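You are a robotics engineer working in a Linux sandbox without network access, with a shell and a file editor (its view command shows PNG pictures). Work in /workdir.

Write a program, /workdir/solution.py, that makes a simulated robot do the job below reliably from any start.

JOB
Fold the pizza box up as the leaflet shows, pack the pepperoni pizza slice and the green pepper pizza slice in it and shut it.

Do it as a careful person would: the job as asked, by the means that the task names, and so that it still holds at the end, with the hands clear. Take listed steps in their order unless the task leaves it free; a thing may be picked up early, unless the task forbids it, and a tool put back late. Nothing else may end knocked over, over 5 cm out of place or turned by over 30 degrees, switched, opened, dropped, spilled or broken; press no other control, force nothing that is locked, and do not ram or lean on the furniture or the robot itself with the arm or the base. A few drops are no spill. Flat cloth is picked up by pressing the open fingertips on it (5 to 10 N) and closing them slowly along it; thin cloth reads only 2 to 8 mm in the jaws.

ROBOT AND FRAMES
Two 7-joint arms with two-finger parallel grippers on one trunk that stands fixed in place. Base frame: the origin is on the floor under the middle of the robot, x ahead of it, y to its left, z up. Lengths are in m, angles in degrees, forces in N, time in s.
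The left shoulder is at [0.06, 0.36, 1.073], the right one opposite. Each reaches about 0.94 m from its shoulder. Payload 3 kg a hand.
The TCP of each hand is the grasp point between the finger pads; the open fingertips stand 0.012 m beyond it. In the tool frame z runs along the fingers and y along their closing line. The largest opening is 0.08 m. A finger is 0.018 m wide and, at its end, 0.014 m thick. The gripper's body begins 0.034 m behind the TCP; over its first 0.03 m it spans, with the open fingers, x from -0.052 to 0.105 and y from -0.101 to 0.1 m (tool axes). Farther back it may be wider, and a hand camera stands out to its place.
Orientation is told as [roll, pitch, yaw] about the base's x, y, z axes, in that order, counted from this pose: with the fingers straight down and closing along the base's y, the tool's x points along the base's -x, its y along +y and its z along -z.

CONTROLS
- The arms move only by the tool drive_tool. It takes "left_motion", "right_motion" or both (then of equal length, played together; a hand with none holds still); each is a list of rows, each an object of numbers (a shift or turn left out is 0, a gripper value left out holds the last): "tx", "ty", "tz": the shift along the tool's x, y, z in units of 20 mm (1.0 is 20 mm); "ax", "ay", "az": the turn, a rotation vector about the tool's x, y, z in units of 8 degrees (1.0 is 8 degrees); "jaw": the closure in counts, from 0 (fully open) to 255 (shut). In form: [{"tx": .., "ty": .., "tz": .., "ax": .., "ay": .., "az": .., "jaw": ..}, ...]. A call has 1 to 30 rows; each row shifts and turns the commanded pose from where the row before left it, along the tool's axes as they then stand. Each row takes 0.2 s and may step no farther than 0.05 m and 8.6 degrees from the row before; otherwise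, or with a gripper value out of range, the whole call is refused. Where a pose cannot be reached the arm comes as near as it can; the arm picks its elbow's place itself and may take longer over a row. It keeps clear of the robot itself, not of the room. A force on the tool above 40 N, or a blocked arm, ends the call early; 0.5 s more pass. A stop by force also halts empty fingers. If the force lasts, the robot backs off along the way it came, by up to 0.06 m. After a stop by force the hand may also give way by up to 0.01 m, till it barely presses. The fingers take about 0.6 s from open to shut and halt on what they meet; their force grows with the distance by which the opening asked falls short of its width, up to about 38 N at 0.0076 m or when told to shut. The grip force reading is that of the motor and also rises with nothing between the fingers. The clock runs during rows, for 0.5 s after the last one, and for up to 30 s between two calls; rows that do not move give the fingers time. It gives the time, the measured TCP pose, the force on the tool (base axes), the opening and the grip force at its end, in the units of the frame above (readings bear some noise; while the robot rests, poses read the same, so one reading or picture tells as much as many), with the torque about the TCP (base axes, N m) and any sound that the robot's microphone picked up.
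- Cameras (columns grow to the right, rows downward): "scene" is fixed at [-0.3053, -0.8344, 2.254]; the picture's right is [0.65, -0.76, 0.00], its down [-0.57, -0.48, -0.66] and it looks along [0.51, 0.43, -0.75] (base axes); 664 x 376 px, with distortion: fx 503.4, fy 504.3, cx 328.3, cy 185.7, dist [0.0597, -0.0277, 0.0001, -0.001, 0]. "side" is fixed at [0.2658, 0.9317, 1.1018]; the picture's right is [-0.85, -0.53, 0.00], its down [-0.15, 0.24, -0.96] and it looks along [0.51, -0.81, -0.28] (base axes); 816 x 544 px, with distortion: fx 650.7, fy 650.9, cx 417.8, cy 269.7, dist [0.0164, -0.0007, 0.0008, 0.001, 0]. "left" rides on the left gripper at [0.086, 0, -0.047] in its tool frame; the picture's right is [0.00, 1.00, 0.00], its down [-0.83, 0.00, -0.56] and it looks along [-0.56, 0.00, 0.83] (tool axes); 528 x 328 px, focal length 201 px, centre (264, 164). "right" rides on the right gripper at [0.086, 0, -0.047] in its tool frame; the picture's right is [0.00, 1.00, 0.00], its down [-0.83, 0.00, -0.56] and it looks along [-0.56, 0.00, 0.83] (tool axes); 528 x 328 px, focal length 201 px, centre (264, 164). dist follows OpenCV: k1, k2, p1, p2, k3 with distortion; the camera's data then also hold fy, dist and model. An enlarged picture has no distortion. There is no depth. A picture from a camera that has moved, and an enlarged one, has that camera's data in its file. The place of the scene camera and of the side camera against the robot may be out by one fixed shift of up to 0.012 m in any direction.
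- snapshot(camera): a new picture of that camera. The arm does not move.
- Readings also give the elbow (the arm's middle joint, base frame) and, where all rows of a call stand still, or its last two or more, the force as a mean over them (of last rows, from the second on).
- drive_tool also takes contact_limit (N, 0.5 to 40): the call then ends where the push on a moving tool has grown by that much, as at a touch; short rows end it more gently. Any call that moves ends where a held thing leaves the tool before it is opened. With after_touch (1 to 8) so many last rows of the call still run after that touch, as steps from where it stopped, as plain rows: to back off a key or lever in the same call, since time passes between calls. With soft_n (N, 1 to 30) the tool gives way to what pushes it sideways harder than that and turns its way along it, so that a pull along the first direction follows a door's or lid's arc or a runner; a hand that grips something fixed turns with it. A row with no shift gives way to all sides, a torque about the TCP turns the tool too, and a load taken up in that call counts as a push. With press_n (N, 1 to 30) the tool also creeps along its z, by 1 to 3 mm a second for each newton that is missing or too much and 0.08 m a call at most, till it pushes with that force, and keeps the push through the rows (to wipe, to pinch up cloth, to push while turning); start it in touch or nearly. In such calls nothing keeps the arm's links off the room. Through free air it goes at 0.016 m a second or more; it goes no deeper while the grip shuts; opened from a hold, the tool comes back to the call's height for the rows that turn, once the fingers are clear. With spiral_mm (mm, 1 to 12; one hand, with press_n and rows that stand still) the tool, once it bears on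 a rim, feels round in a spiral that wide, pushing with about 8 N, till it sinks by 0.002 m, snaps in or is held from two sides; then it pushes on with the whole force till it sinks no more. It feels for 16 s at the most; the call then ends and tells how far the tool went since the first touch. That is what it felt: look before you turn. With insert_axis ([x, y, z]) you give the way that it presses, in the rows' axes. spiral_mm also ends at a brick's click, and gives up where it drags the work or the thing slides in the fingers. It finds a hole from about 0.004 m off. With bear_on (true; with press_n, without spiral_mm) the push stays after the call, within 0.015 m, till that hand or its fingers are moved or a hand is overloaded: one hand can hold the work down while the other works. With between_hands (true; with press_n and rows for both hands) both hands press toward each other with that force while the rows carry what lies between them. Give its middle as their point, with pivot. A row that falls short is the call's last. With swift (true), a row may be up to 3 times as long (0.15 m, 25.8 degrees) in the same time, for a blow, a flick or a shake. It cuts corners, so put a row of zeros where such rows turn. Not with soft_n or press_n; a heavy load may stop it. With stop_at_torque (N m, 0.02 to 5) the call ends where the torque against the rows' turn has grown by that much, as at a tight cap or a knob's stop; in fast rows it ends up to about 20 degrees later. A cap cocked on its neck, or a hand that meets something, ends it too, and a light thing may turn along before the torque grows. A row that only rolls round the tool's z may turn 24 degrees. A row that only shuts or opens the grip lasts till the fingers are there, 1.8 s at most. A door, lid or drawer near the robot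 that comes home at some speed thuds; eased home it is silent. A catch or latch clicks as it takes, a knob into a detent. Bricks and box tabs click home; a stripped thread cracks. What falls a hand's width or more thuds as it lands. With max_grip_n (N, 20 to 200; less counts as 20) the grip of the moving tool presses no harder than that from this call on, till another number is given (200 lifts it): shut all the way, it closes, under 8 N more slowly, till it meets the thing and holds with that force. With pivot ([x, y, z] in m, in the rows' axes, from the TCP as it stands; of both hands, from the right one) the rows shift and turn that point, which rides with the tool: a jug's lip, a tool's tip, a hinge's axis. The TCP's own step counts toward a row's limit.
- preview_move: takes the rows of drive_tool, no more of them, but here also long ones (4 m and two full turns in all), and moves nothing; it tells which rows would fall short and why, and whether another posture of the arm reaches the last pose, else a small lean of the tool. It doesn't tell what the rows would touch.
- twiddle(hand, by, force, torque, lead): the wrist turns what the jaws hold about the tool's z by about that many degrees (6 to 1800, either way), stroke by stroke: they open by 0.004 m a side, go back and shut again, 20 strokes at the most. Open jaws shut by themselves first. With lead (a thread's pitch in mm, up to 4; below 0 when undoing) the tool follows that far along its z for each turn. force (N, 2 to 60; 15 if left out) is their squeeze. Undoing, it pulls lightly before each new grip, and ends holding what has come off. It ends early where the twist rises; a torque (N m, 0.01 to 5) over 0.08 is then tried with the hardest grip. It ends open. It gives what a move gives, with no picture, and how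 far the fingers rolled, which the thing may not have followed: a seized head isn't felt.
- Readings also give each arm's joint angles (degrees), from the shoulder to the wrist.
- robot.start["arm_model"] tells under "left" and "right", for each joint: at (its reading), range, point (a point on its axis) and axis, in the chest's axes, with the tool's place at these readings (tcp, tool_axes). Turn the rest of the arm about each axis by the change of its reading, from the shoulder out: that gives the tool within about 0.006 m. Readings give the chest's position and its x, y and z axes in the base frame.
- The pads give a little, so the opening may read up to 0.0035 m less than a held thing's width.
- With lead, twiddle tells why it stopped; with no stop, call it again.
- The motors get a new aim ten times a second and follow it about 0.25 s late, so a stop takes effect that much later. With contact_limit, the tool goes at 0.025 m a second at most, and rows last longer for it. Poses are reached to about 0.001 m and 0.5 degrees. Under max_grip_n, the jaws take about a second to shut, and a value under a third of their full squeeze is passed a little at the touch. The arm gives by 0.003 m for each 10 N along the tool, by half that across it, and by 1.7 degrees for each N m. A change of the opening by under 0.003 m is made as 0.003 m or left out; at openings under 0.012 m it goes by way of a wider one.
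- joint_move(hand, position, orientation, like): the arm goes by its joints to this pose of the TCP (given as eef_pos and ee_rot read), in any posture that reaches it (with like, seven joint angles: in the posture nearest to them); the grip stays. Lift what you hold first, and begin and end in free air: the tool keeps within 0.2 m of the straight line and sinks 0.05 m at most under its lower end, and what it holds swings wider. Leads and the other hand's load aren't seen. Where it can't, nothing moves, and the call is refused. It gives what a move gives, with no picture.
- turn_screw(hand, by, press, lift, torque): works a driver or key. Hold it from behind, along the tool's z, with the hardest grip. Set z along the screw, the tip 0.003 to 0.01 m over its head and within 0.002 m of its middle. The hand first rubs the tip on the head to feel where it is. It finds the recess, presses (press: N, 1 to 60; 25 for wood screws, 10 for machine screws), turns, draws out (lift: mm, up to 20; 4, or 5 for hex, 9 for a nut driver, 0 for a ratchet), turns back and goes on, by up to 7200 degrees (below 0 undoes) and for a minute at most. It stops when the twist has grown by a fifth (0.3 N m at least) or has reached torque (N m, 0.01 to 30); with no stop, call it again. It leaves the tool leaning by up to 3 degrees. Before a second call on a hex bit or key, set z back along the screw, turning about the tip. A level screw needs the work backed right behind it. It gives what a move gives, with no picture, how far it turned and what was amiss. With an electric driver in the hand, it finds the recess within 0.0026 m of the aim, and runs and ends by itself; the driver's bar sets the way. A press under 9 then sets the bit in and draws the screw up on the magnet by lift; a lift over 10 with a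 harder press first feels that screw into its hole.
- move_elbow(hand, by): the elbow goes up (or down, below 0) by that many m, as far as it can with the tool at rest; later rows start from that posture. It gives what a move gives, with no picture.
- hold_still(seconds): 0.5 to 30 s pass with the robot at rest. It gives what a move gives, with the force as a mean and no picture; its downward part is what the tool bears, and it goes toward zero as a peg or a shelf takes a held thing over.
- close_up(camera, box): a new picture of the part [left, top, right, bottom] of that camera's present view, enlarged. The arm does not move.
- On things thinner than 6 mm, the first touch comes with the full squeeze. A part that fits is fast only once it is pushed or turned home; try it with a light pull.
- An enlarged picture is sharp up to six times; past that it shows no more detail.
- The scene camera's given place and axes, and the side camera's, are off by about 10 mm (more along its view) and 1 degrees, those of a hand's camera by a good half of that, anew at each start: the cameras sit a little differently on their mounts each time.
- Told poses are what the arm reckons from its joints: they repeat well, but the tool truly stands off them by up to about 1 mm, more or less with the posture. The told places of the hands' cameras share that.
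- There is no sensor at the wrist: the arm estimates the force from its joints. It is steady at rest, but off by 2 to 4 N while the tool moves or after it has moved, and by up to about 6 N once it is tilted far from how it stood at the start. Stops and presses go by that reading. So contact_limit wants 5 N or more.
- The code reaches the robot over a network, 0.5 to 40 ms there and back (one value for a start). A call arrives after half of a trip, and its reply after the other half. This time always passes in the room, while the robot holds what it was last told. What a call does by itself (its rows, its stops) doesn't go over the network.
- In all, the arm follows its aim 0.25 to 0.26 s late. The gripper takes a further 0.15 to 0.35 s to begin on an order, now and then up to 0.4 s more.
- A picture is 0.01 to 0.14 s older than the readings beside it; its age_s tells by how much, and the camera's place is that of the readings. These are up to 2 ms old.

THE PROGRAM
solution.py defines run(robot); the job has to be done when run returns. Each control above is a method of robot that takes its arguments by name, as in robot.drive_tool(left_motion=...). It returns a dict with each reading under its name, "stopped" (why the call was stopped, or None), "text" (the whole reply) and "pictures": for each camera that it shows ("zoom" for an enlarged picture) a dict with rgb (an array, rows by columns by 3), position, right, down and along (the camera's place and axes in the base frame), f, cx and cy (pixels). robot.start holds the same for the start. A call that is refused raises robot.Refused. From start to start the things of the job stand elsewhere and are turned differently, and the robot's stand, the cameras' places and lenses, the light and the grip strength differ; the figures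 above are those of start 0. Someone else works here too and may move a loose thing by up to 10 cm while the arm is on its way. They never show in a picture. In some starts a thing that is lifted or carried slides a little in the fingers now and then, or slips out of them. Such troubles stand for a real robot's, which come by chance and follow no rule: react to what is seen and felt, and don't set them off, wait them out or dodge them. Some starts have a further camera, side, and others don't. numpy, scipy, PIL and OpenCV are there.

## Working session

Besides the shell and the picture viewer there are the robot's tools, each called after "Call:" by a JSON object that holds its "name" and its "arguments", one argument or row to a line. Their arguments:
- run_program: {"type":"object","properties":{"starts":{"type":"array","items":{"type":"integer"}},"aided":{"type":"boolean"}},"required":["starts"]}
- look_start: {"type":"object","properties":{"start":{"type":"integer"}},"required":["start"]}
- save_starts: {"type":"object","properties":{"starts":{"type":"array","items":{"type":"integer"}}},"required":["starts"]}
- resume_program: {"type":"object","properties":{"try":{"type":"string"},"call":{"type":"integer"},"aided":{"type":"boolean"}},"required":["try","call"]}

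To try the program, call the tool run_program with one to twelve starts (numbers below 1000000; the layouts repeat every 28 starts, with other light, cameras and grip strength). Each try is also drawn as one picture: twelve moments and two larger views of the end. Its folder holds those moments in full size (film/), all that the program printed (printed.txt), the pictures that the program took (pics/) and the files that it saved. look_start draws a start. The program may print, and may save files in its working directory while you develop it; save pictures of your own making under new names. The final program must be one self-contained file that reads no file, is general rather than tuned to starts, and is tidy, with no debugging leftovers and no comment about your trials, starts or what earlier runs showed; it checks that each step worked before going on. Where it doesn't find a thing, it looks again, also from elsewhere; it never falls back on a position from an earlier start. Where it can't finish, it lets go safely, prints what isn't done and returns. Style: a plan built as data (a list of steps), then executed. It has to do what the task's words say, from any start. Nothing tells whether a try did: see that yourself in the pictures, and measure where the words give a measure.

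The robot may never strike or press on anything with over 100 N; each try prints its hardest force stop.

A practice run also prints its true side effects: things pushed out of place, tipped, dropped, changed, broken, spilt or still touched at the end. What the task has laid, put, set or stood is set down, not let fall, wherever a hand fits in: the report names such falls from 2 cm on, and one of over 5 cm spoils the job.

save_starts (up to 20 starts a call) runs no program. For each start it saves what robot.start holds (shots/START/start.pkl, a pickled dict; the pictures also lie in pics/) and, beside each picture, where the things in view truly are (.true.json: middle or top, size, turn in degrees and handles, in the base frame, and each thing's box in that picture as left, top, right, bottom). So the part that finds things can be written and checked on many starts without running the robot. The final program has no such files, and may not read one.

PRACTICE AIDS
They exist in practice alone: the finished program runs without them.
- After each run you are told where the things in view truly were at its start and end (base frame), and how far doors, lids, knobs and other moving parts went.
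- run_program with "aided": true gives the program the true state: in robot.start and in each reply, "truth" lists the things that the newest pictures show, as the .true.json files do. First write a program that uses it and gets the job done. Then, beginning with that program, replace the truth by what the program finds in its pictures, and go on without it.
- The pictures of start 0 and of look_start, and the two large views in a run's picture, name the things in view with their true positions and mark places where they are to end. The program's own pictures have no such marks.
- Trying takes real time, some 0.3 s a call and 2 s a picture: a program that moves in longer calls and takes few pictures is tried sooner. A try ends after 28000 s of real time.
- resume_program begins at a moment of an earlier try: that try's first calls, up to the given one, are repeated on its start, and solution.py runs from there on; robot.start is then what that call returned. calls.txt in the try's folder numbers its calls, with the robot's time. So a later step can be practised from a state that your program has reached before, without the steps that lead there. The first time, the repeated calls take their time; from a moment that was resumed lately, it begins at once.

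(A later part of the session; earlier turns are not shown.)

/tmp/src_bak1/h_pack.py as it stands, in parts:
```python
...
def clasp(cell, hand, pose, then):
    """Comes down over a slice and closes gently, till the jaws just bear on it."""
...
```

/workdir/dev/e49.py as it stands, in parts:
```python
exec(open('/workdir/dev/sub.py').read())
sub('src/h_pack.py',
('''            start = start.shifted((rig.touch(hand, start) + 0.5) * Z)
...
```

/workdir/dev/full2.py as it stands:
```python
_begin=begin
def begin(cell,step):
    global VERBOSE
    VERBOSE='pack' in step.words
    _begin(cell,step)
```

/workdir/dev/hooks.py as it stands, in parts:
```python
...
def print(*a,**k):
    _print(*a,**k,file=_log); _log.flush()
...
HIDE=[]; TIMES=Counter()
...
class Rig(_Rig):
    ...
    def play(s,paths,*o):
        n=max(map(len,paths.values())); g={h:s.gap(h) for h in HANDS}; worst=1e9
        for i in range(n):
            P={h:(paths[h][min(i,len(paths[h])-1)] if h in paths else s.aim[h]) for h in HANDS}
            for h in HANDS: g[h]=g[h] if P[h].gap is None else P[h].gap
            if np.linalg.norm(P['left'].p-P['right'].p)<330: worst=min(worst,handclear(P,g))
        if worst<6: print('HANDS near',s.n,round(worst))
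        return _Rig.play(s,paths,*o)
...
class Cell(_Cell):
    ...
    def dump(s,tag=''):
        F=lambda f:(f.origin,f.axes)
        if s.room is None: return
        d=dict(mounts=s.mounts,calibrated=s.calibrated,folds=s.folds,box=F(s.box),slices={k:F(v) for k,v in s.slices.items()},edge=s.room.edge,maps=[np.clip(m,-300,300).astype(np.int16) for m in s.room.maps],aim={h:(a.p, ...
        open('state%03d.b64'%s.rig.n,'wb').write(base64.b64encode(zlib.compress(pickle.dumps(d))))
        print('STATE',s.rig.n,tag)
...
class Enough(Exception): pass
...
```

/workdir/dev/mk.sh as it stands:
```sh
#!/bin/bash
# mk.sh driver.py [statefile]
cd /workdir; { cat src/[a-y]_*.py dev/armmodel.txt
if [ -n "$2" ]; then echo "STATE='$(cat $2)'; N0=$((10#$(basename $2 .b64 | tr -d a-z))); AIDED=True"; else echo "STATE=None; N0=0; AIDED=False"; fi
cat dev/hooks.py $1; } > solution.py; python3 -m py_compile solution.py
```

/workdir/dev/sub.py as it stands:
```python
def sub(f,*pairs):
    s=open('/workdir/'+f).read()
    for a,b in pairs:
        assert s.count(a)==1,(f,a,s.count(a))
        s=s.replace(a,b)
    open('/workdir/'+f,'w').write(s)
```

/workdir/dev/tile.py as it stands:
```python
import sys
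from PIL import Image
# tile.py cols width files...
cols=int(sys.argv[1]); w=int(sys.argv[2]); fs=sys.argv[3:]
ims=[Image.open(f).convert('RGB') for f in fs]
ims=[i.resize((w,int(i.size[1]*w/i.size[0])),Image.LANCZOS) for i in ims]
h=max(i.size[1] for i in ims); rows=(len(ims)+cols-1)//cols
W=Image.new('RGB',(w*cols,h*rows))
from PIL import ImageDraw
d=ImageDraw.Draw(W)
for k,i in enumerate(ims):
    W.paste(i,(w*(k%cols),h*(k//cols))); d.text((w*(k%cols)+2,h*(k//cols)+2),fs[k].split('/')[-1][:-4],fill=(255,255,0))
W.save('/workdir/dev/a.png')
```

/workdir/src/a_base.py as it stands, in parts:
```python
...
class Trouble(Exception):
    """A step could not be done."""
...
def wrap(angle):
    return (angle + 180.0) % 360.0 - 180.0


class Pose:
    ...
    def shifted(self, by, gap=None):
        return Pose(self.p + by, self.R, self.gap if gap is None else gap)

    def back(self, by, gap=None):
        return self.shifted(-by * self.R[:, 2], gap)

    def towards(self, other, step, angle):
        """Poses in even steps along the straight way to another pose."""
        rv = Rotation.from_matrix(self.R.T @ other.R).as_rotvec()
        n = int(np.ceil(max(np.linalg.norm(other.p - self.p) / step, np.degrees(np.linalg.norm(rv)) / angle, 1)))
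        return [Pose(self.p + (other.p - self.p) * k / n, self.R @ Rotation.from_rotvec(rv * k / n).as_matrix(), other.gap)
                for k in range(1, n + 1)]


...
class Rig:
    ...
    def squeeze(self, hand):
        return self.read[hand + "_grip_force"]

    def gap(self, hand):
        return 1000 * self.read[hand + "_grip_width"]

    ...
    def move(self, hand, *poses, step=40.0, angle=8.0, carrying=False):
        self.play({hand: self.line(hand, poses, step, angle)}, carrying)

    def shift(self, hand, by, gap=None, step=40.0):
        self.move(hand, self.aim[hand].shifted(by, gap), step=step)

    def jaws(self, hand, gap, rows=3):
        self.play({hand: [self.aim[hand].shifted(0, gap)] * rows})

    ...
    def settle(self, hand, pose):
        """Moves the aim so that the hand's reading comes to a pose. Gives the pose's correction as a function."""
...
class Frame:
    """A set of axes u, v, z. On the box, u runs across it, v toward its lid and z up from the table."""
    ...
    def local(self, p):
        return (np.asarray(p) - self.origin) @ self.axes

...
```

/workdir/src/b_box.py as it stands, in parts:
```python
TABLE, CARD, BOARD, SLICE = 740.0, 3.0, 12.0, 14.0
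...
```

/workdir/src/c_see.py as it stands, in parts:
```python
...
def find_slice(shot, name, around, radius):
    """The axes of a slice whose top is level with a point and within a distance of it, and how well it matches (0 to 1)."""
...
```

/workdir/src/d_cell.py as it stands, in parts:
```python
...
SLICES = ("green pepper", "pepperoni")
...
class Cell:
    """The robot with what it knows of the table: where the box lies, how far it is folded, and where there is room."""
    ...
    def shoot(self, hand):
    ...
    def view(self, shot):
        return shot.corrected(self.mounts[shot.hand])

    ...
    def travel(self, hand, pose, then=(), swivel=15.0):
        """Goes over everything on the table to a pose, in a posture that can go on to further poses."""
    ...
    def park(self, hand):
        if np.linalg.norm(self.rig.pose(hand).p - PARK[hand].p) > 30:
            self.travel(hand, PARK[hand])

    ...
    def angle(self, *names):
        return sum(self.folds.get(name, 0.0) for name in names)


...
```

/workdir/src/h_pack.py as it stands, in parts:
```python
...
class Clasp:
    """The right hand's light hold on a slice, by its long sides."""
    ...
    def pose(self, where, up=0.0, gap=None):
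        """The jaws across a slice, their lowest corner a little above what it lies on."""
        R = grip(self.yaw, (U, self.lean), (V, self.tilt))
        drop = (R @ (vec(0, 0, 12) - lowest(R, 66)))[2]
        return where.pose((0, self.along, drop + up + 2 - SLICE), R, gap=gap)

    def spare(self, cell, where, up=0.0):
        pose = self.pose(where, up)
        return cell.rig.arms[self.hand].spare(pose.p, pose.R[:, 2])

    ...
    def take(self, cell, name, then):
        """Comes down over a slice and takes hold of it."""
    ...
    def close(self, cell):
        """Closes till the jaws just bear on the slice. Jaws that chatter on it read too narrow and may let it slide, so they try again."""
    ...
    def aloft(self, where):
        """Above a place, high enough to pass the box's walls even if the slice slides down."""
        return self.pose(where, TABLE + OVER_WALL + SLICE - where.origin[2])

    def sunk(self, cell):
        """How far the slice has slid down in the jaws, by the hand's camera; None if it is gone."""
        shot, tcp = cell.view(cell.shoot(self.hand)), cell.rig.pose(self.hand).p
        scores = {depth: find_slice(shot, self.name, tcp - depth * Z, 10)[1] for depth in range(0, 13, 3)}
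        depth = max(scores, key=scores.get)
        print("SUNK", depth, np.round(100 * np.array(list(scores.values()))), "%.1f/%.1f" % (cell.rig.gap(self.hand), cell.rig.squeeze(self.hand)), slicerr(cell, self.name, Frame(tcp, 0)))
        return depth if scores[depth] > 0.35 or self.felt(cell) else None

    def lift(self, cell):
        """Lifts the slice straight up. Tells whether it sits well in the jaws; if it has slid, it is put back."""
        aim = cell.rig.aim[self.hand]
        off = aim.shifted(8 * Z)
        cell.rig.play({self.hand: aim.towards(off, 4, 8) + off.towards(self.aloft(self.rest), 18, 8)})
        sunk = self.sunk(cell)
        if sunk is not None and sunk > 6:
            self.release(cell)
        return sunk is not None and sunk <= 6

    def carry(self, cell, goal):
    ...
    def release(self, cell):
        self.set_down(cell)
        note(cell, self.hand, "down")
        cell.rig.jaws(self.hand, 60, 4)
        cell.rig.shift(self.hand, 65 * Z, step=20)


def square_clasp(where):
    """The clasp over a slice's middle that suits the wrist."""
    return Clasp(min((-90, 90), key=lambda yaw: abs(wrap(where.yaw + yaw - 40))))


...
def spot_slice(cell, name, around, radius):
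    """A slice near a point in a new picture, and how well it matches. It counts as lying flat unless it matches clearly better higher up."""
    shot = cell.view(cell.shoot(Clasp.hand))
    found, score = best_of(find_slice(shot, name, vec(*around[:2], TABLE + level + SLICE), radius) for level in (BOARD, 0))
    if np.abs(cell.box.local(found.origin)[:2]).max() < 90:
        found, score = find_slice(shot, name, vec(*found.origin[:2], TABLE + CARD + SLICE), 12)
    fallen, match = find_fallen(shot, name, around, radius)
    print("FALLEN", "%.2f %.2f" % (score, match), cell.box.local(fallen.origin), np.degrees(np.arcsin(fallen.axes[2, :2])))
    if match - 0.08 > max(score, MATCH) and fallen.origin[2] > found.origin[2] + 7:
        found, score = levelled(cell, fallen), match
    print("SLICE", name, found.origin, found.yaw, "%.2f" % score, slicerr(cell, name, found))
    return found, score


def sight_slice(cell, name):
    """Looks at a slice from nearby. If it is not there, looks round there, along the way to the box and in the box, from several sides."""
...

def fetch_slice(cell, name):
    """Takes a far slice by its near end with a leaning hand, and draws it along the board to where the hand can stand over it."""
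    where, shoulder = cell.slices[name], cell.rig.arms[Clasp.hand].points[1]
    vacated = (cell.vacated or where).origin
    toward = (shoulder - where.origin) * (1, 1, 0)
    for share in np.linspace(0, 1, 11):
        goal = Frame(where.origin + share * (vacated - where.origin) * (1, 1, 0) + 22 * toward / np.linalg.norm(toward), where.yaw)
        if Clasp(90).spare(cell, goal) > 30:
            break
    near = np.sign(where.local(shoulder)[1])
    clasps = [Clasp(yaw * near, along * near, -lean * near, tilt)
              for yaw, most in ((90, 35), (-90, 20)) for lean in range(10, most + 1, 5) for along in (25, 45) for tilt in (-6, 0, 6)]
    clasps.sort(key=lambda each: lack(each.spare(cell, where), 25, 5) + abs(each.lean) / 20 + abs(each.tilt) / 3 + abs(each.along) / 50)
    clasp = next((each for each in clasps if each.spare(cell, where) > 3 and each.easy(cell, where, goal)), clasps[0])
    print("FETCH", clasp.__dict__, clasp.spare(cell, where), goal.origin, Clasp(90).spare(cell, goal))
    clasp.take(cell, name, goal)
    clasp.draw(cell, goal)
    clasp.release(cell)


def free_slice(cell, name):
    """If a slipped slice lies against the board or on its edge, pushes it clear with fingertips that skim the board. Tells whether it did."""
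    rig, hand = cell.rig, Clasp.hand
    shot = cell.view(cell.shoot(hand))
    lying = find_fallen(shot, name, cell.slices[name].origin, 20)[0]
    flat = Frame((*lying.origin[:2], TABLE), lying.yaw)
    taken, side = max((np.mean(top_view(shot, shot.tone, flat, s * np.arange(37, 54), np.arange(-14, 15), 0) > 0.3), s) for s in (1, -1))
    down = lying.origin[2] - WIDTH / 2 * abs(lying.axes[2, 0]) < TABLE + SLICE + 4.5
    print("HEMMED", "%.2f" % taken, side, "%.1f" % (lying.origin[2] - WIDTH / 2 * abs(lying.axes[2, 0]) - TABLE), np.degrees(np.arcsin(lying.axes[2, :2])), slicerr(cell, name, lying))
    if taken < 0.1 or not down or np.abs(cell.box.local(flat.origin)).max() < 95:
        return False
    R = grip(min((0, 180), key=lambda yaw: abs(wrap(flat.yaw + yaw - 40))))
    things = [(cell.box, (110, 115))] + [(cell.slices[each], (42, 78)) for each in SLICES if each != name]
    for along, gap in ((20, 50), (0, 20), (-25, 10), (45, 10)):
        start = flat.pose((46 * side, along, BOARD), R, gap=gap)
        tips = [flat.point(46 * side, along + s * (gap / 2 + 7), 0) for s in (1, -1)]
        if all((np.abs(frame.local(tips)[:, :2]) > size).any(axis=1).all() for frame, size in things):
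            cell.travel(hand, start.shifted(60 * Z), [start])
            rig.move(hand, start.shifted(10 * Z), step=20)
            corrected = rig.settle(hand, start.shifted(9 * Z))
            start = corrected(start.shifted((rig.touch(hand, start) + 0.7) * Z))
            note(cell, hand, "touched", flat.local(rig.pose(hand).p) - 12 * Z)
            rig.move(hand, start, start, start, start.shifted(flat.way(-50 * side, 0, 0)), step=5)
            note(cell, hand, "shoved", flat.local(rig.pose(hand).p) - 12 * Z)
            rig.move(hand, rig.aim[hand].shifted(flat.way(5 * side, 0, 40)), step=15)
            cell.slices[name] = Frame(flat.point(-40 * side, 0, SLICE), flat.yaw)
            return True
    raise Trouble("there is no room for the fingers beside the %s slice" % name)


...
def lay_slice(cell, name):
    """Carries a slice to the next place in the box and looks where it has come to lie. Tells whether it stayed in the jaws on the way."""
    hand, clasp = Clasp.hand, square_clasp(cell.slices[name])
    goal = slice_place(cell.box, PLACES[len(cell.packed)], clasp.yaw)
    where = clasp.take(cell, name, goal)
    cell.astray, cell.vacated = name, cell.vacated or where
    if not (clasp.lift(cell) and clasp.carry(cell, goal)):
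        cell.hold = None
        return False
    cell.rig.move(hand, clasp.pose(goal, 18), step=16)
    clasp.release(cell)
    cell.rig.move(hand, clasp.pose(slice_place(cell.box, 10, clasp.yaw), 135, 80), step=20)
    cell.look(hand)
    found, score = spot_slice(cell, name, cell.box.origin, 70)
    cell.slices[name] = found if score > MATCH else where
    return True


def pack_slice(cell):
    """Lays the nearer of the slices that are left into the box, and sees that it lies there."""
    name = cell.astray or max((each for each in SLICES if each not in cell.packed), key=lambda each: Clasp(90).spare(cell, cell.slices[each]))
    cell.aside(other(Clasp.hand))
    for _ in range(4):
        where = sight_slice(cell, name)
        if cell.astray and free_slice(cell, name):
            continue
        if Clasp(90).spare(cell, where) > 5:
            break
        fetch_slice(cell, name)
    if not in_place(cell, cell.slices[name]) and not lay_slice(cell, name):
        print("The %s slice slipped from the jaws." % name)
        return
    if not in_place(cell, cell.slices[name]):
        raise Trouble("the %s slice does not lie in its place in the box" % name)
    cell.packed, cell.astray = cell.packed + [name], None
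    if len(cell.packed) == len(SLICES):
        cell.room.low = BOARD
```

Call:
{"name": "resume_program", "arguments": {
  "try": "123_start1042",
  "call": 427,
  "aided": true
}}

```text
start 1042: the program ran to its end; ended at 1255 s after 245 calls; force stops 0; side effects: none; picture: runs/127_start1042/film.png
truly, at the start (base frame, m): pizza box middle [0.691, 0.119, 0.741], turned 36.0 degrees; pepperoni pizza slice middle [0.704, -0.26, 0.761], turned -46.0 degrees; pizza box inside top [0.69, 0.121, 0.743], turned 36.0 degrees; green pepper pizza slice middle [0.825, -0.156, 0.761], turned -51.0 degrees; pizza box lid middle [0.551, 0.31, 0.741], turned to -0.0 degrees (shut 90.0, open 0.0); pizza box left lid wing middle [0.464, 0.25, 0.741], turned to 0.0 degrees (shut 90.0, open 0.0); pizza box back wall middle [0.619, 0.217, 0.741], turned to -0.0 degrees (shut 90.0, open 0.0); pizza box left back ear middle [0.526, 0.148, 0.741], turned to 0.0 degrees (shut 90.0, open 0.0); pizza box lid flap middle [0.486, 0.4, 0.741], turned to 0.0 degrees (shut 90.0, open 0.0); pizza box right lid wing middle [0.635, 0.375, 0.741], turned to 0.0 degrees (shut 90.0, open 0.0); pizza box right back ear middle [0.713, 0.285, 0.741], turned to 0.0 degrees (shut 90.0, open 0.0); pizza box left side middle [0.597, 0.051, 0.741], turned to 0.0 degrees (shut 90.0, open 0.0); pizza box left front ear middle [0.669, -0.048, 0.741], turned to -0.0 degrees (shut 90.0, open 0.0); pizza box right side middle [0.784, 0.188, 0.741], turned to 0.0 degrees (shut 90.0, open 0.0); serving board middle [0.764, -0.208, 0.746], turned -49.0 degrees
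truly, at the end (base frame, m): pizza box middle [0.628, 0.09, 0.741], turned 86.0 degrees; pepperoni pizza slice middle [0.584, 0.09, 0.752], turned -4.0 degrees; pizza box inside top [0.626, 0.09, 0.743], turned 86.0 degrees; green pepper pizza slice middle [0.825, -0.155, 0.761], turned -52.0 degrees; pizza box wall top middle [0.721, 0.083, 0.79], turned to 81.7 degrees (shut 90.0, open 0.0); pizza box right side middle [0.635, 0.181, 0.766], turned to 90.5 degrees (shut 90.0, open 0.0); pizza box left side middle [0.621, -0.001, 0.766], turned to 90.1 degrees (shut 90.0, open 0.0); pizza box inner wall middle [0.718, 0.083, 0.767], turned to 97.4 degrees (shut 90.0, open 0.0); pizza box front wall middle [0.725, 0.083, 0.766], turned to 89.5 degrees (shut 90.0, open 0.0); pizza box right back ear middle [0.538, 0.161, 0.765], turned to 86.3 degrees (shut 90.0, open 0.0); pizza box left back ear middle [0.528, 0.033, 0.765], turned to 85.8 degrees (shut 90.0, open 0.0); pizza box back wall middle [0.512, 0.099, 0.756], turned to 36.2 degrees (shut 90.0, open 0.0); pizza box left front ear middle [0.717, 0.021, 0.765], turned to 89.6 degrees (shut 90.0, open 0.0); pizza box lid middle [0.417, 0.106, 0.821], turned to -2.3 degrees (shut 90.0, open 0.0); pizza box right lid wing middle [0.431, 0.202, 0.836], turned to 57.5 degrees (shut 90.0, open 0.0); pizza box left lid wing middle [0.416, 0.008, 0.836], turned to 57.1 degrees (shut 90.0, open 0.0)
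truly, parts that move: pizza box lid turns from 90 (shut) to 0 (open) degrees: -0 at the start, -2.3 to -0 on the way, -2.3 at the end; pizza box left lid wing turns from 90 (shut) to 0 (open) degrees: 0 at the start, 0 to 57.1 on the way, 57.1 at the end; pizza box back wall turns from 90 (shut) to 0 (open) degrees: -0 at the start, -0 to 36.2 on the way, 36.2 at the end; pizza box left back ear turns from 90 (shut) to 0 (open) degrees: 0 at the start, 0 to 85.8 on the way, 85.8 at the end; pizza box lid flap turns from 90 (shut) to 0 (open) degrees: 0 at the start, 0 to 65.3 on the way, 65.3 at the end; pizza box right lid wing turns from 90 (shut) to 0 (open) degrees: 0 at the start, 0 to 57.5 on the way, 57.5 at the end; pizza box right back ear turns from 90 (shut) to 0 (open) degrees: 0 at the start, 0 to 86.3 on the way, 86.3 at the end; pizza box left side turns from 90 (shut) to 0 (open) degrees: 0 at the start, 0 to 90.1 on the way, 90.1 at the end
```

```bash
cd /workdir; grep -v "^FALLEN\|^PLACED\|^SLICE\|clasp\|slipped" runs/127_start1042/log.txt | cut -c1-130 | head -50
```

```text
SUNK 0 [56. 49. 43. 40. 37.] 53.6/2.3 err [-0.5  3.1  6.1 47. ]
DROP (80, 0, 0) [-79.4 -80.7   3. ] 0 board [ 764. -208.  746.] -49.00000000000001
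HEMMED 1.00 1 12.4 [-1.2 -0.3] err [-1.   1.1  4.   0.3]
  464 touched r [46.1 19.7 12.5] e [ 0.1 -1.   5. ] F [-2.  4.  8.] w 49.7 0 
  465 shoved r [-4.3 20.3 13.6] e [ 0.1 -0.1  0.4] F [-1.  3. -1.] w 49.7 0 
HEMMED 0.00 1 13.8 [-0.4 -1.1] err [-1.6  0.2  5.  -0.3]
SUNK 0 [53. 46. 42. 38. 35.] 53.6/3.5 err [-0.1  2.5  5.1 48. ]
DROP (68, 0, 0) [-70.3 -79.3  10. ] 15 board [ 764. -208.  746.] -49.00000000000001
HEMMED 1.00 1 13.4 [17.4 -1.6] err [-2.1  0.1  5.4  0.4]
  508 touched r [45.6 20.  12.2] e [ 0.7 -0.9  4.7] F [-1.  4.  8.] w 49.9 0 
  509 shoved r [-2.9 19.5 12.9] e [-0.4 -0.3 -0. ] F [-2.  3. -1.] w 49.9 0 
HEMMED 0.00 1 14.1 [-0.4 -1.2] err [-1.5  0.3  5.3  0.5]
SUNK 0 [54. 47. 42. 39. 36.] 53.6/2.4 err [ 0.2  2.8  5.9 48. ]
DROP (56, 0, 0) [-60.3 -80.1  12. ] 21 board [ 764. -208.  746.] -49.00000000000001
HEMMED 1.00 1 13.3 [22.7 -1.5] err [-2.9 -0.5  5.8  0.2]
  544 touched r [46.  19.8 12.3] e [ 0.2 -1.   4.9] F [-4.  2.  8.] w 49.7 0 
  545 shoved r [-4.  19.9 13. ] e [ 0.  -0.1 -0.2] F [-2.  2. -1.] w 49.7 0 
HEMMED 0.12 1 14.0 [ 0.  -1.4] err [-1.6 -0.7  5.1  0.4]
  558 touched r [45.8 20.  12. ] e [ 0.5 -1.   4.4] F [-3.  2.  8.] w 49.9 0 
  559 shoved r [-3.7 19.4 11.9] e [-0.9  0.3 -0.5] F [-1.  2. -1.] w 49.7 0 
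HEMMED 0.00 1 13.6 [-0.5 -1. ] err [-1.5  0.1  4.8 -0.1]
SUNK 0 [54. 47. 42. 38. 35.] 52.0/4.3 err [-0.2  2.6  5.  48. ]
DROP (90, 20, 8) [-89.4 -99.8   3. ] 0 board [ 764. -208.  746.] -49.00000000000001
HEMMED 0.94 1 12.9 [-1.3 -1. ] err [-1.4  0.4  4.5  0. ]
  603 touched r [45.7 19.6 12.4] e [ 0.2 -0.7  4.8] F [-1.  3. 10.] w 49.9 0 
  604 shoved r [-3.8 19.8 12.6] e [-0.7  0.5 -0.1] F [-2.  3. -1.] w 49.9 0 
HEMMED 0.00 1 13.9 [-0.8 -1.2] err [-1.3 -0.   5.3  0.1]
SUNK 0 [56. 48. 42. 39. 36.] 53.6/3.4 err [-0.2  4.7  5.9 41. ]
DROP (75, 20, -15) [ -77.3 -101.1   11. ] 10 board [ 764. -208.  746.] -49.00000000000001
HEMMED 1.00 1 16.0 [12.2  1.1] err [-2.1 -0.3  4.7  0.4]
  639 touched r [46.2 20.2 12.4] e [ 0.2 -1.4  4.8] F [-3.  5. 10.] w 49.4 0 
  640 shoved r [-3.6 19.7 12.9] e [-0.5  0.2 -0.4] F [-2.  3. -2.] w 49.7 0 
HEMMED 0.00 1 14.3 [ 1.1 -1.7] err [-1.1 -0.8  5.8  0.4]
SUNK 0 [57. 52. 46. 42. 39.] 53.3/2.2 err [ 0.4  4.3  7.  63. ]
  665 over 3.1 r [-0.3 45.6 77.8] e [-0.3  0.6 -0.2] F [-3.  1. -1.] w 53.6 3 
  667 down r [ 0.6 44.8  9.4] e [ 0.6 -0.1  0.7] F [-3.  0. -1.] w 53.0 1 
LOOK 671 r [626.  91.  86.] moved 4.0 err [0.8 2.1 0.3] [115   0] bwall=35 flap=66 fwall=89 innerwall=100 Lbear=86 Lfear=90 Lside=
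ENOUGH
```

```bash
cd /workdir; cat > dev/y03.py <<'E'
VERBOSE=0
def run(robot):
    cell=Cell(robot); rig=cell.rig; cell.park('left'); h='right'
    for name in SLICES:
        where=sight_slice(cell,name); clasp=square_clasp(where); clasp.name=name; clasp.rest=where
        if clasp.spare(cell,where)<5: continue
        cell.travel(h,clasp.pose(where,70,66),[clasp.pose(where)])
        for up in (0,3,6,8,None):
            where,_=spot_slice(cell,name,where.origin,20)
            if up is not None:
                rig.move(h,clasp.pose(where,25),clasp.pose(where,4+up),step=12)
                rig.move(h,rig.settle(h,clasp.pose(where,3+up))(clasp.pose(where,up)),step=2)
                clasp.close(cell); aim=rig.aim[h]; off=aim.shifted(8*Z)
                rig.play({h:aim.towards(off,4,8)+off.towards(clasp.aloft(where),18,8)})
            else: rig.move(h,clasp.aloft(where).shifted(0,53.3))
            shot,P=cell.view(cell.shoot(h)),rig.pose(h)
            F=[find_slice(shot,name,P.p-d*Z,10) for d in range(-6,16,3)]
            t=rig.T[name+' pizza slice']
            print('D',name[:3],up,'true',(1000*np.array(t['centre'])+5*Z-P.p)@P.R,t['tilt'],np.round([100*f[1] for f in F]),np.round([((f[0].origin-P.p)@P.R)[0] for f in F]),'%.1f/%.1f'%(rig.gap(h),rig.squeeze(h)))
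            if up is not None:
                rig.move(h,clasp.pose(where,up+12),step=15); rig.move(h,clasp.pose(where,up+2),step=4); rig.jaws(h,66,3); rig.move(h,clasp.pose(where,70))
E
dev/mk.sh dev/y03.py runs/123_start1035/state433.b64
```

```text
(no output)
```

Call:
{"name": "resume_program", "arguments": {
  "try": "123_start1035",
  "call": 433,
  "aided": true
}}

```text
start 1035: the program ran to its end; ended at 1116 s after 147 calls; force stops 0; side effects: none; picture: runs/128_start1035/film.png
truly, at the start (base frame, m): pizza box middle [0.663, 0.161, 0.741], turned 3.0 degrees; pepperoni pizza slice middle [0.778, -0.101, 0.761], turned 121.0 degrees; pizza box inside top [0.663, 0.163, 0.743], turned 3.0 degrees; green pepper pizza slice middle [0.636, -0.175, 0.761], turned 116.0 degrees; pizza box left lid wing middle [0.546, 0.396, 0.741], turned to 0.0 degrees (shut 90.0, open 0.0); pizza box left back ear middle [0.542, 0.276, 0.741], turned to 0.0 degrees (shut 90.0, open 0.0); pizza box lid middle [0.652, 0.397, 0.741], turned to 0.0 degrees (shut 90.0, open 0.0); pizza box back wall middle [0.657, 0.282, 0.741], turned to -0.0 degrees (shut 90.0, open 0.0); pizza box lid flap middle [0.647, 0.508, 0.741], turned to 0.0 degrees (shut 90.0, open 0.0); serving board middle [0.707, -0.138, 0.746], turned 118.0 degrees; pizza box left side middle [0.547, 0.156, 0.741], turned to 0.0 degrees (shut 90.0, open 0.0); pizza box right lid wing middle [0.758, 0.405, 0.741], turned to 0.0 degrees (shut 90.0, open 0.0); pizza box right back ear middle [0.773, 0.286, 0.741], turned to 0.0 degrees (shut 90.0, open 0.0); pizza box left front ear middle [0.553, 0.034, 0.741], turned to -0.0 degrees (shut 90.0, open 0.0); pizza box inner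 wall middle [0.671, -0.014, 0.741], turned to 0.0 degrees (shut 90.0, open 0.0); pizza box wall top middle [0.67, 0.013, 0.741], turned to -0.0 degrees (shut 90.0, open 0.0)
truly, at the end (base frame, m): pizza box middle [0.619, 0.119, 0.741], turned 82.0 degrees; pepperoni pizza slice middle [0.777, -0.101, 0.761], turned 121.0 degrees; pizza box inside top [0.617, 0.12, 0.743], turned 82.0 degrees; green pepper pizza slice middle [0.636, -0.178, 0.761], turned 115.0 degrees; serving board middle [0.707, -0.138, 0.746], turned 118.0 degrees; pizza box left front ear middle [0.703, 0.045, 0.766], turned to 89.6 degrees (shut 90.0, open 0.0); pizza box wall top middle [0.712, 0.107, 0.79], turned to 79.8 degrees (shut 90.0, open 0.0); pizza box left side middle [0.607, 0.029, 0.766], turned to 89.9 degrees (shut 90.0, open 0.0); pizza box front wall middle [0.715, 0.107, 0.766], turned to 89.5 degrees (shut 90.0, open 0.0); pizza box inner wall middle [0.708, 0.108, 0.767], turned to 99.2 degrees (shut 90.0, open 0.0); pizza box right front ear middle [0.72, 0.169, 0.766], turned to 89.6 degrees (shut 90.0, open 0.0); pizza box left back ear middle [0.516, 0.068, 0.766], turned to 85.3 degrees (shut 90.0, open 0.0); pizza box right side middle [0.631, 0.21, 0.766], turned to 89.9 degrees (shut 90.0, open 0.0); pizza box back wall middle [0.503, 0.135, 0.755], turned to 35.2 degrees (shut 90.0, open 0.0); pizza box right lid wing middle [0.427, 0.243, 0.835], turned to 57.6 degrees (shut 90.0, open 0.0); pizza box right back ear middle [0.533, 0.196, 0.765], turned to 85.4 degrees (shut 90.0, open 0.0)
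truly, parts that move: pizza box left lid wing turns from 90 (shut) to 0 (open) degrees: 0 at the start, -0.1 to 99.1 on the way, 57.4 at the end; pizza box left back ear turns from 90 (shut) to 0 (open) degrees: 0 at the start, -10.3 to 143.4 on the way, 85.3 at the end; pizza box lid turns from 90 (shut) to 0 (open) degrees: 0 at the start, -2.4 to 4.7 on the way, -1.4 at the end; pizza box back wall turns from 90 (shut) to 0 (open) degrees: -0 at the start, -0.3 to 90.5 on the way, 35.2 at the end; pizza box lid flap turns from 90 (shut) to 0 (open) degrees: 0 at the start, 0 to 112.9 on the way, 66 at the end; pizza box left side turns from 90 (shut) to 0 (open) degrees: 0 at the start, 0 to 139.5 on the way, 89.9 at the end; pizza box right lid wing turns from 90 (shut) to 0 (open) degrees: 0 at the start, -0.3 to 99.3 on the way, 57.6 at the end; pizza box right back ear turns from 90 (shut) to 0 (open) degrees: 0 at the start, -16.6 to 142.7 on the way, 85.4 at the end
```

```bash
cd /workdir; grep -v "^FALLEN\|^PLACED\|^SLICE\|clasp\|slipped" runs/128_start1035/log.txt | cut -c1-170 | head -30; python3 dev/tile.py 3 528 $(ls runs/128_start1035/pics/*right*.png | sed -n '3p;5p;7p;9p;11p;14p')
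```

```text
D gre 0 true [ 3.4 -0.7  0.8] 0 [30. 51. 58. 45. 33. 26. 23. 22.] [  8.   5.  -0.  -5. -13.  -4.  -8.  -6.] 53.8/1.9
D gre 3 true [1.7 0.  3.4] 0 [23. 37. 57. 58. 44. 34. 26. 24.] [  9.   6.   2.  -2.  -7. -16.  -6. -11.] 54.0/2.0
D gre 6 true [ 2.2 -0.9  5.8] 0 [17. 25. 41. 58. 56. 42. 32. 26.] [  8.   9.   7.   2.  -1.  -6. -14.  -5.] 53.8/2.1
D gre 8 true [ 1.8 -0.1  8.6] 0 [15. 17. 29. 43. 58. 56. 43. 33.] [  7.  14.   9.   6.   2.  -1.  -6. -14.] 53.5/2.2
D gre None true [ 1.  -1.2 65.5] 0 [11. 12.  9.  8.  8. 10. 12. 13.] [-19.  18.  15.  11.   0.  12.  18.  18.] 53.5/0.0
D pep 0 true [ 2.2 -0.5  0.8] 0 [52. 62. 59. 53. 48. 44. 35. 34.] [  6.   2.  -1.  -9. -15. -18.  12.   7.] 51.6/1.5
D pep 3 true [ 2.8 -1.1  3.2] 0 [43. 57. 64. 60. 52. 46. 44. 42.] [ 11.   8.   3.  -0.  -7. -12. -16. -18.] 53.8/1.6
D pep 6 true [ 2.5 -1.1  6.6] 0 [34. 46. 57. 64. 61. 54. 48. 43.] [ 13.   9.   6.   2.  -1.  -6. -13. -17.] 53.8/2.3
D pep 8 true [ 2.8 -0.7  8.4] 0 [31. 42. 54. 64. 68. 62. 55. 50.] [  1.  11.   7.   4.   1.  -3.  -9. -14.] 53.5/2.2
D pep None true [ 2.6 -1.7 65.5] 0 [16. 19. 19. 19. 19. 19. 20. 21.] [-4. 17. 15. 13.  3. -2. -4. -7.] 53.0/0.0
```

```bash
cd /workdir; cat > dev/e50.py <<'E'
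exec(open('/workdir/dev/sub.py').read())
sub('src/h_pack.py',
('''by the hand's camera; None if it is gone."""''','''by the hand's camera; None if it is neither seen nor felt there."""'''),
('''    def lift(self, cell):
        """Lifts the slice straight up. Tells whether it sits well in the jaws; if it has slid, it is put back."""
''','''    def lift(self, cell, most):
        """Lifts the slice straight up. Tells whether it sits well in the jaws; if it has slid down too far, it is put back."""
'''),
('''        if sunk is not None and sunk > 6:
            self.release(cell)
        return sunk is not None and sunk <= 6
''','''        if sunk is not None and sunk > most:
            self.put(cell)
        return sunk is not None and sunk <= most
'''),
('''        cell.rig.shift(self.hand, 65 * Z, step=20)
''','''        cell.rig.shift(self.hand, 65 * Z, step=20)

    def put(self, cell):
        cell.rig.move(self.hand, self.pose(self.rest, 18), step=16)
        self.release(cell)
'''),
('''    where = clasp.take(cell, name, goal)
    cell.astray''','''    most = 12 if cell.astray else 3  # A slice that has fallen may lie aslant, and then sits lower in the jaws from the first.
    where = clasp.take(cell, name, goal)
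    cell.astray'''),
('clasp.lift(cell) and','clasp.lift(cell, most) and'),
('''    cell.rig.move(hand, clasp.pose(goal, 18), step=16)
    clasp.release(cell)
''','''    clasp.put(cell)
'''),
('s * np.arange(37, 54)','s * np.arange(37, 52)'),
('taken < 0.1 or','taken < 0.15 or'),
('''        fetch_slice(cell, name)
    if not in_place''','''        fetch_slice(cell, name)
    else:
        raise Trouble("the %s slice is not yet where the hand can take it" % name)
    if not in_place'''),
('slice slipped from the jaws.','slice did not stay in the jaws.'))
E
python3 dev/e50.py; sed -n '/^def free_slice/,/^def slice_place/p;/^def lay_slice/,$p' src/h_pack.py; dev/mk.sh dev/full2.py
```

```text
def free_slice(cell, name):
    """If a slipped slice lies against the board or on its edge, pushes it clear with fingertips that skim the board. Tells whether it did."""
    rig, hand = cell.rig, Clasp.hand
    shot = cell.view(cell.shoot(hand))
    lying = find_fallen(shot, name, cell.slices[name].origin, 20)[0]
    flat = Frame((*lying.origin[:2], TABLE), lying.yaw)
    taken, side = max((np.mean(top_view(shot, shot.tone, flat, s * np.arange(37, 52), np.arange(-14, 15), 0) > 0.3), s) for s in (1, -1))
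    down = lying.origin[2] - WIDTH / 2 * abs(lying.axes[2, 0]) < TABLE + SLICE + 4.5
    print("HEMMED", "%.2f" % taken, side, "%.1f" % (lying.origin[2] - WIDTH / 2 * abs(lying.axes[2, 0]) - TABLE), np.degrees(np.arcsin(lying.axes[2, :2])), slicerr(cell, name, lying))
    if taken < 0.15 or not down or np.abs(cell.box.local(flat.origin)).max() < 95:
        return False
    R = grip(min((0, 180), key=lambda yaw: abs(wrap(flat.yaw + yaw - 40))))
    things = [(cell.box, (110, 115))] + [(cell.slices[each], (42, 78)) for each in SLICES if each != name]
    for along, gap in ((20, 50), (0, 20), (-25, 10), (45, 10)):
        start = flat.pose((46 * side, along, BOARD), R, gap=gap)
        tips = [flat.point(46 * side, along + s * (gap / 2 + 7), 0) for s in (1, -1)]
        if all((np.abs(frame.local(tips)[:, :2]) > size).any(axis=1).all() for frame, size in things):
            cell.travel(hand, start.shifted(60 * Z), [start])
            rig.move(hand, start.shifted(10 * Z), step=20)
            corrected = rig.settle(hand, start.shifted(9 * Z))
            start = corrected(start.shifted((rig.touch(hand, start) + 0.7) * Z))
            note(cell, hand, "touched", flat.local(rig.pose(hand).p) - 12 * Z)
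            rig.move(hand, start, start, start, start.shifted(flat.way(-50 * side, 0, 0)), step=5)
            note(cell, hand, "shoved", flat.local(rig.pose(hand).p) - 12 * Z)
            rig.move(hand, rig.aim[hand].shifted(flat.way(5 * side, 0, 40)), step=15)
            cell.slices[name] = Frame(flat.point(-40 * side, 0, SLICE), flat.yaw)
            return True
    raise Trouble("there is no room for the fingers beside the %s slice" % name)


def slice_place(box, v, yaw=90):
def lay_slice(cell, name):
    """Carries a slice to the next place in the box and looks where it has come to lie. Tells whether it stayed in the jaws on the way."""
    hand, clasp = Clasp.hand, square_clasp(cell.slices[name])
    goal = slice_place(cell.box, PLACES[len(cell.packed)], clasp.yaw)
    most = 12 if cell.astray else 3  # A slice that has fallen may lie aslant, and then sits lower in the jaws from the first.
    where = clasp.take(cell, name, goal)
    cell.astray, cell.vacated = name, cell.vacated or where
    if not (clasp.lift(cell, most) and clasp.carry(cell, goal)):
        cell.hold = None
        return False
    clasp.put(cell)
    cell.rig.move(hand, clasp.pose(slice_place(cell.box, 10, clasp.yaw), 135, 80), step=20)
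    cell.look(hand)
    found, score = spot_slice(cell, name, cell.box.origin, 70)
    cell.slices[name] = found if score > MATCH else where
    return True


def pack_slice(cell):
    """Lays the nearer of the slices that are left into the box, and sees that it lies there."""
    name = cell.astray or max((each for each in SLICES if each not in cell.packed), key=lambda each: Clasp(90).spare(cell, cell.slices[each]))
    cell.aside(other(Clasp.hand))
    for _ in range(4):
        where = sight_slice(cell, name)
        if cell.astray and free_slice(cell, name):
            continue
        if Clasp(90).spare(cell, where) > 5:
            break
        fetch_slice(cell, name)
    else:
        raise Trouble("the %s slice is not yet where the hand can take it" % name)
    if not in_place(cell, cell.slices[name]) and not lay_slice(cell, name):
        print("The %s slice did not stay in the jaws." % name)
        return
    if not in_place(cell, cell.slices[name]):
        raise Trouble("the %s slice does not lie in its place in the box" % name)
    cell.packed, cell.astray = cell.packed + [name], None
    if len(cell.packed) == len(SLICES):
        cell.room.low = BOARD
```

```bash
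cd /workdir; grep -n "CARD *=\|CARD," src/b_box.py | head -3; python3 - <<'E'
exec(open('/workdir/dev/sub.py').read())
sub('src/h_pack.py',('for level in (BOARD, 0))','for level in (BOARD, CARD))'))
E
cat > dev/y04.py <<'E'
RNG=None; FAILS=[0]; LEFT={n:2 for n in SLICES}
_retreat=retreat
def retreat(cell):
    FAILS[0]+=cell.angle('left wing')>35
    if FAILS[0]>3: raise Enough()
    _retreat(cell)
def begin(cell,step):
    global RNG
    RNG=RNG or np.random.default_rng(int(abs(cell.rig.pose('left').p[0]*100)))
    cell.dump(step.words); HIDE[:]=['ear','wall','top','side','wing','lid']
    if 'swing' in step.words: print('PACKED'); raise Enough()
_carry=Clasp.carry
def carry(s,cell,goal):
    if not LEFT[s.name]: return _carry(s,cell,goal)
    LEFT[s.name]-=1; rig=cell.rig; _play=rig.play; f=RNG.uniform(0.05,0.8)
    def play(paths,*o):
        p=paths['right']; k=int(f*len(p)); rig.play=_play
        _play({'right':p[:k]+[x.shifted(0,60) for x in p[k:]]}); rig.jaws('right',53.3,2)
    rig.play=play
    r=_carry(s,cell,goal); print('DROP %.2f'%f,r)
    return r
Clasp.carry=carry
_sight=sight_slice
def sight_slice(cell,name):
    try: return _sight(cell,name)
    finally:
        t=cell.rig.T[name+' pizza slice']; b=cell.rig.T['serving board']; c=1000*np.array(t['centre'])
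        if cell.astray: print('LIES box',cell.box.local(c).round(),round(wrap(t['yaw']-cell.box.yaw)),'board',Frame(1000*np.array(b['centre']),b['yaw']).local(c)[:2].round(),round(wrap(t['yaw']-b['yaw'])),'tilt',t['tilt'])
E
dev/mk.sh dev/y04.py
```

```text
3:TABLE, CARD, BOARD, SLICE = 740.0, 3.0, 12.0, 14.0
```

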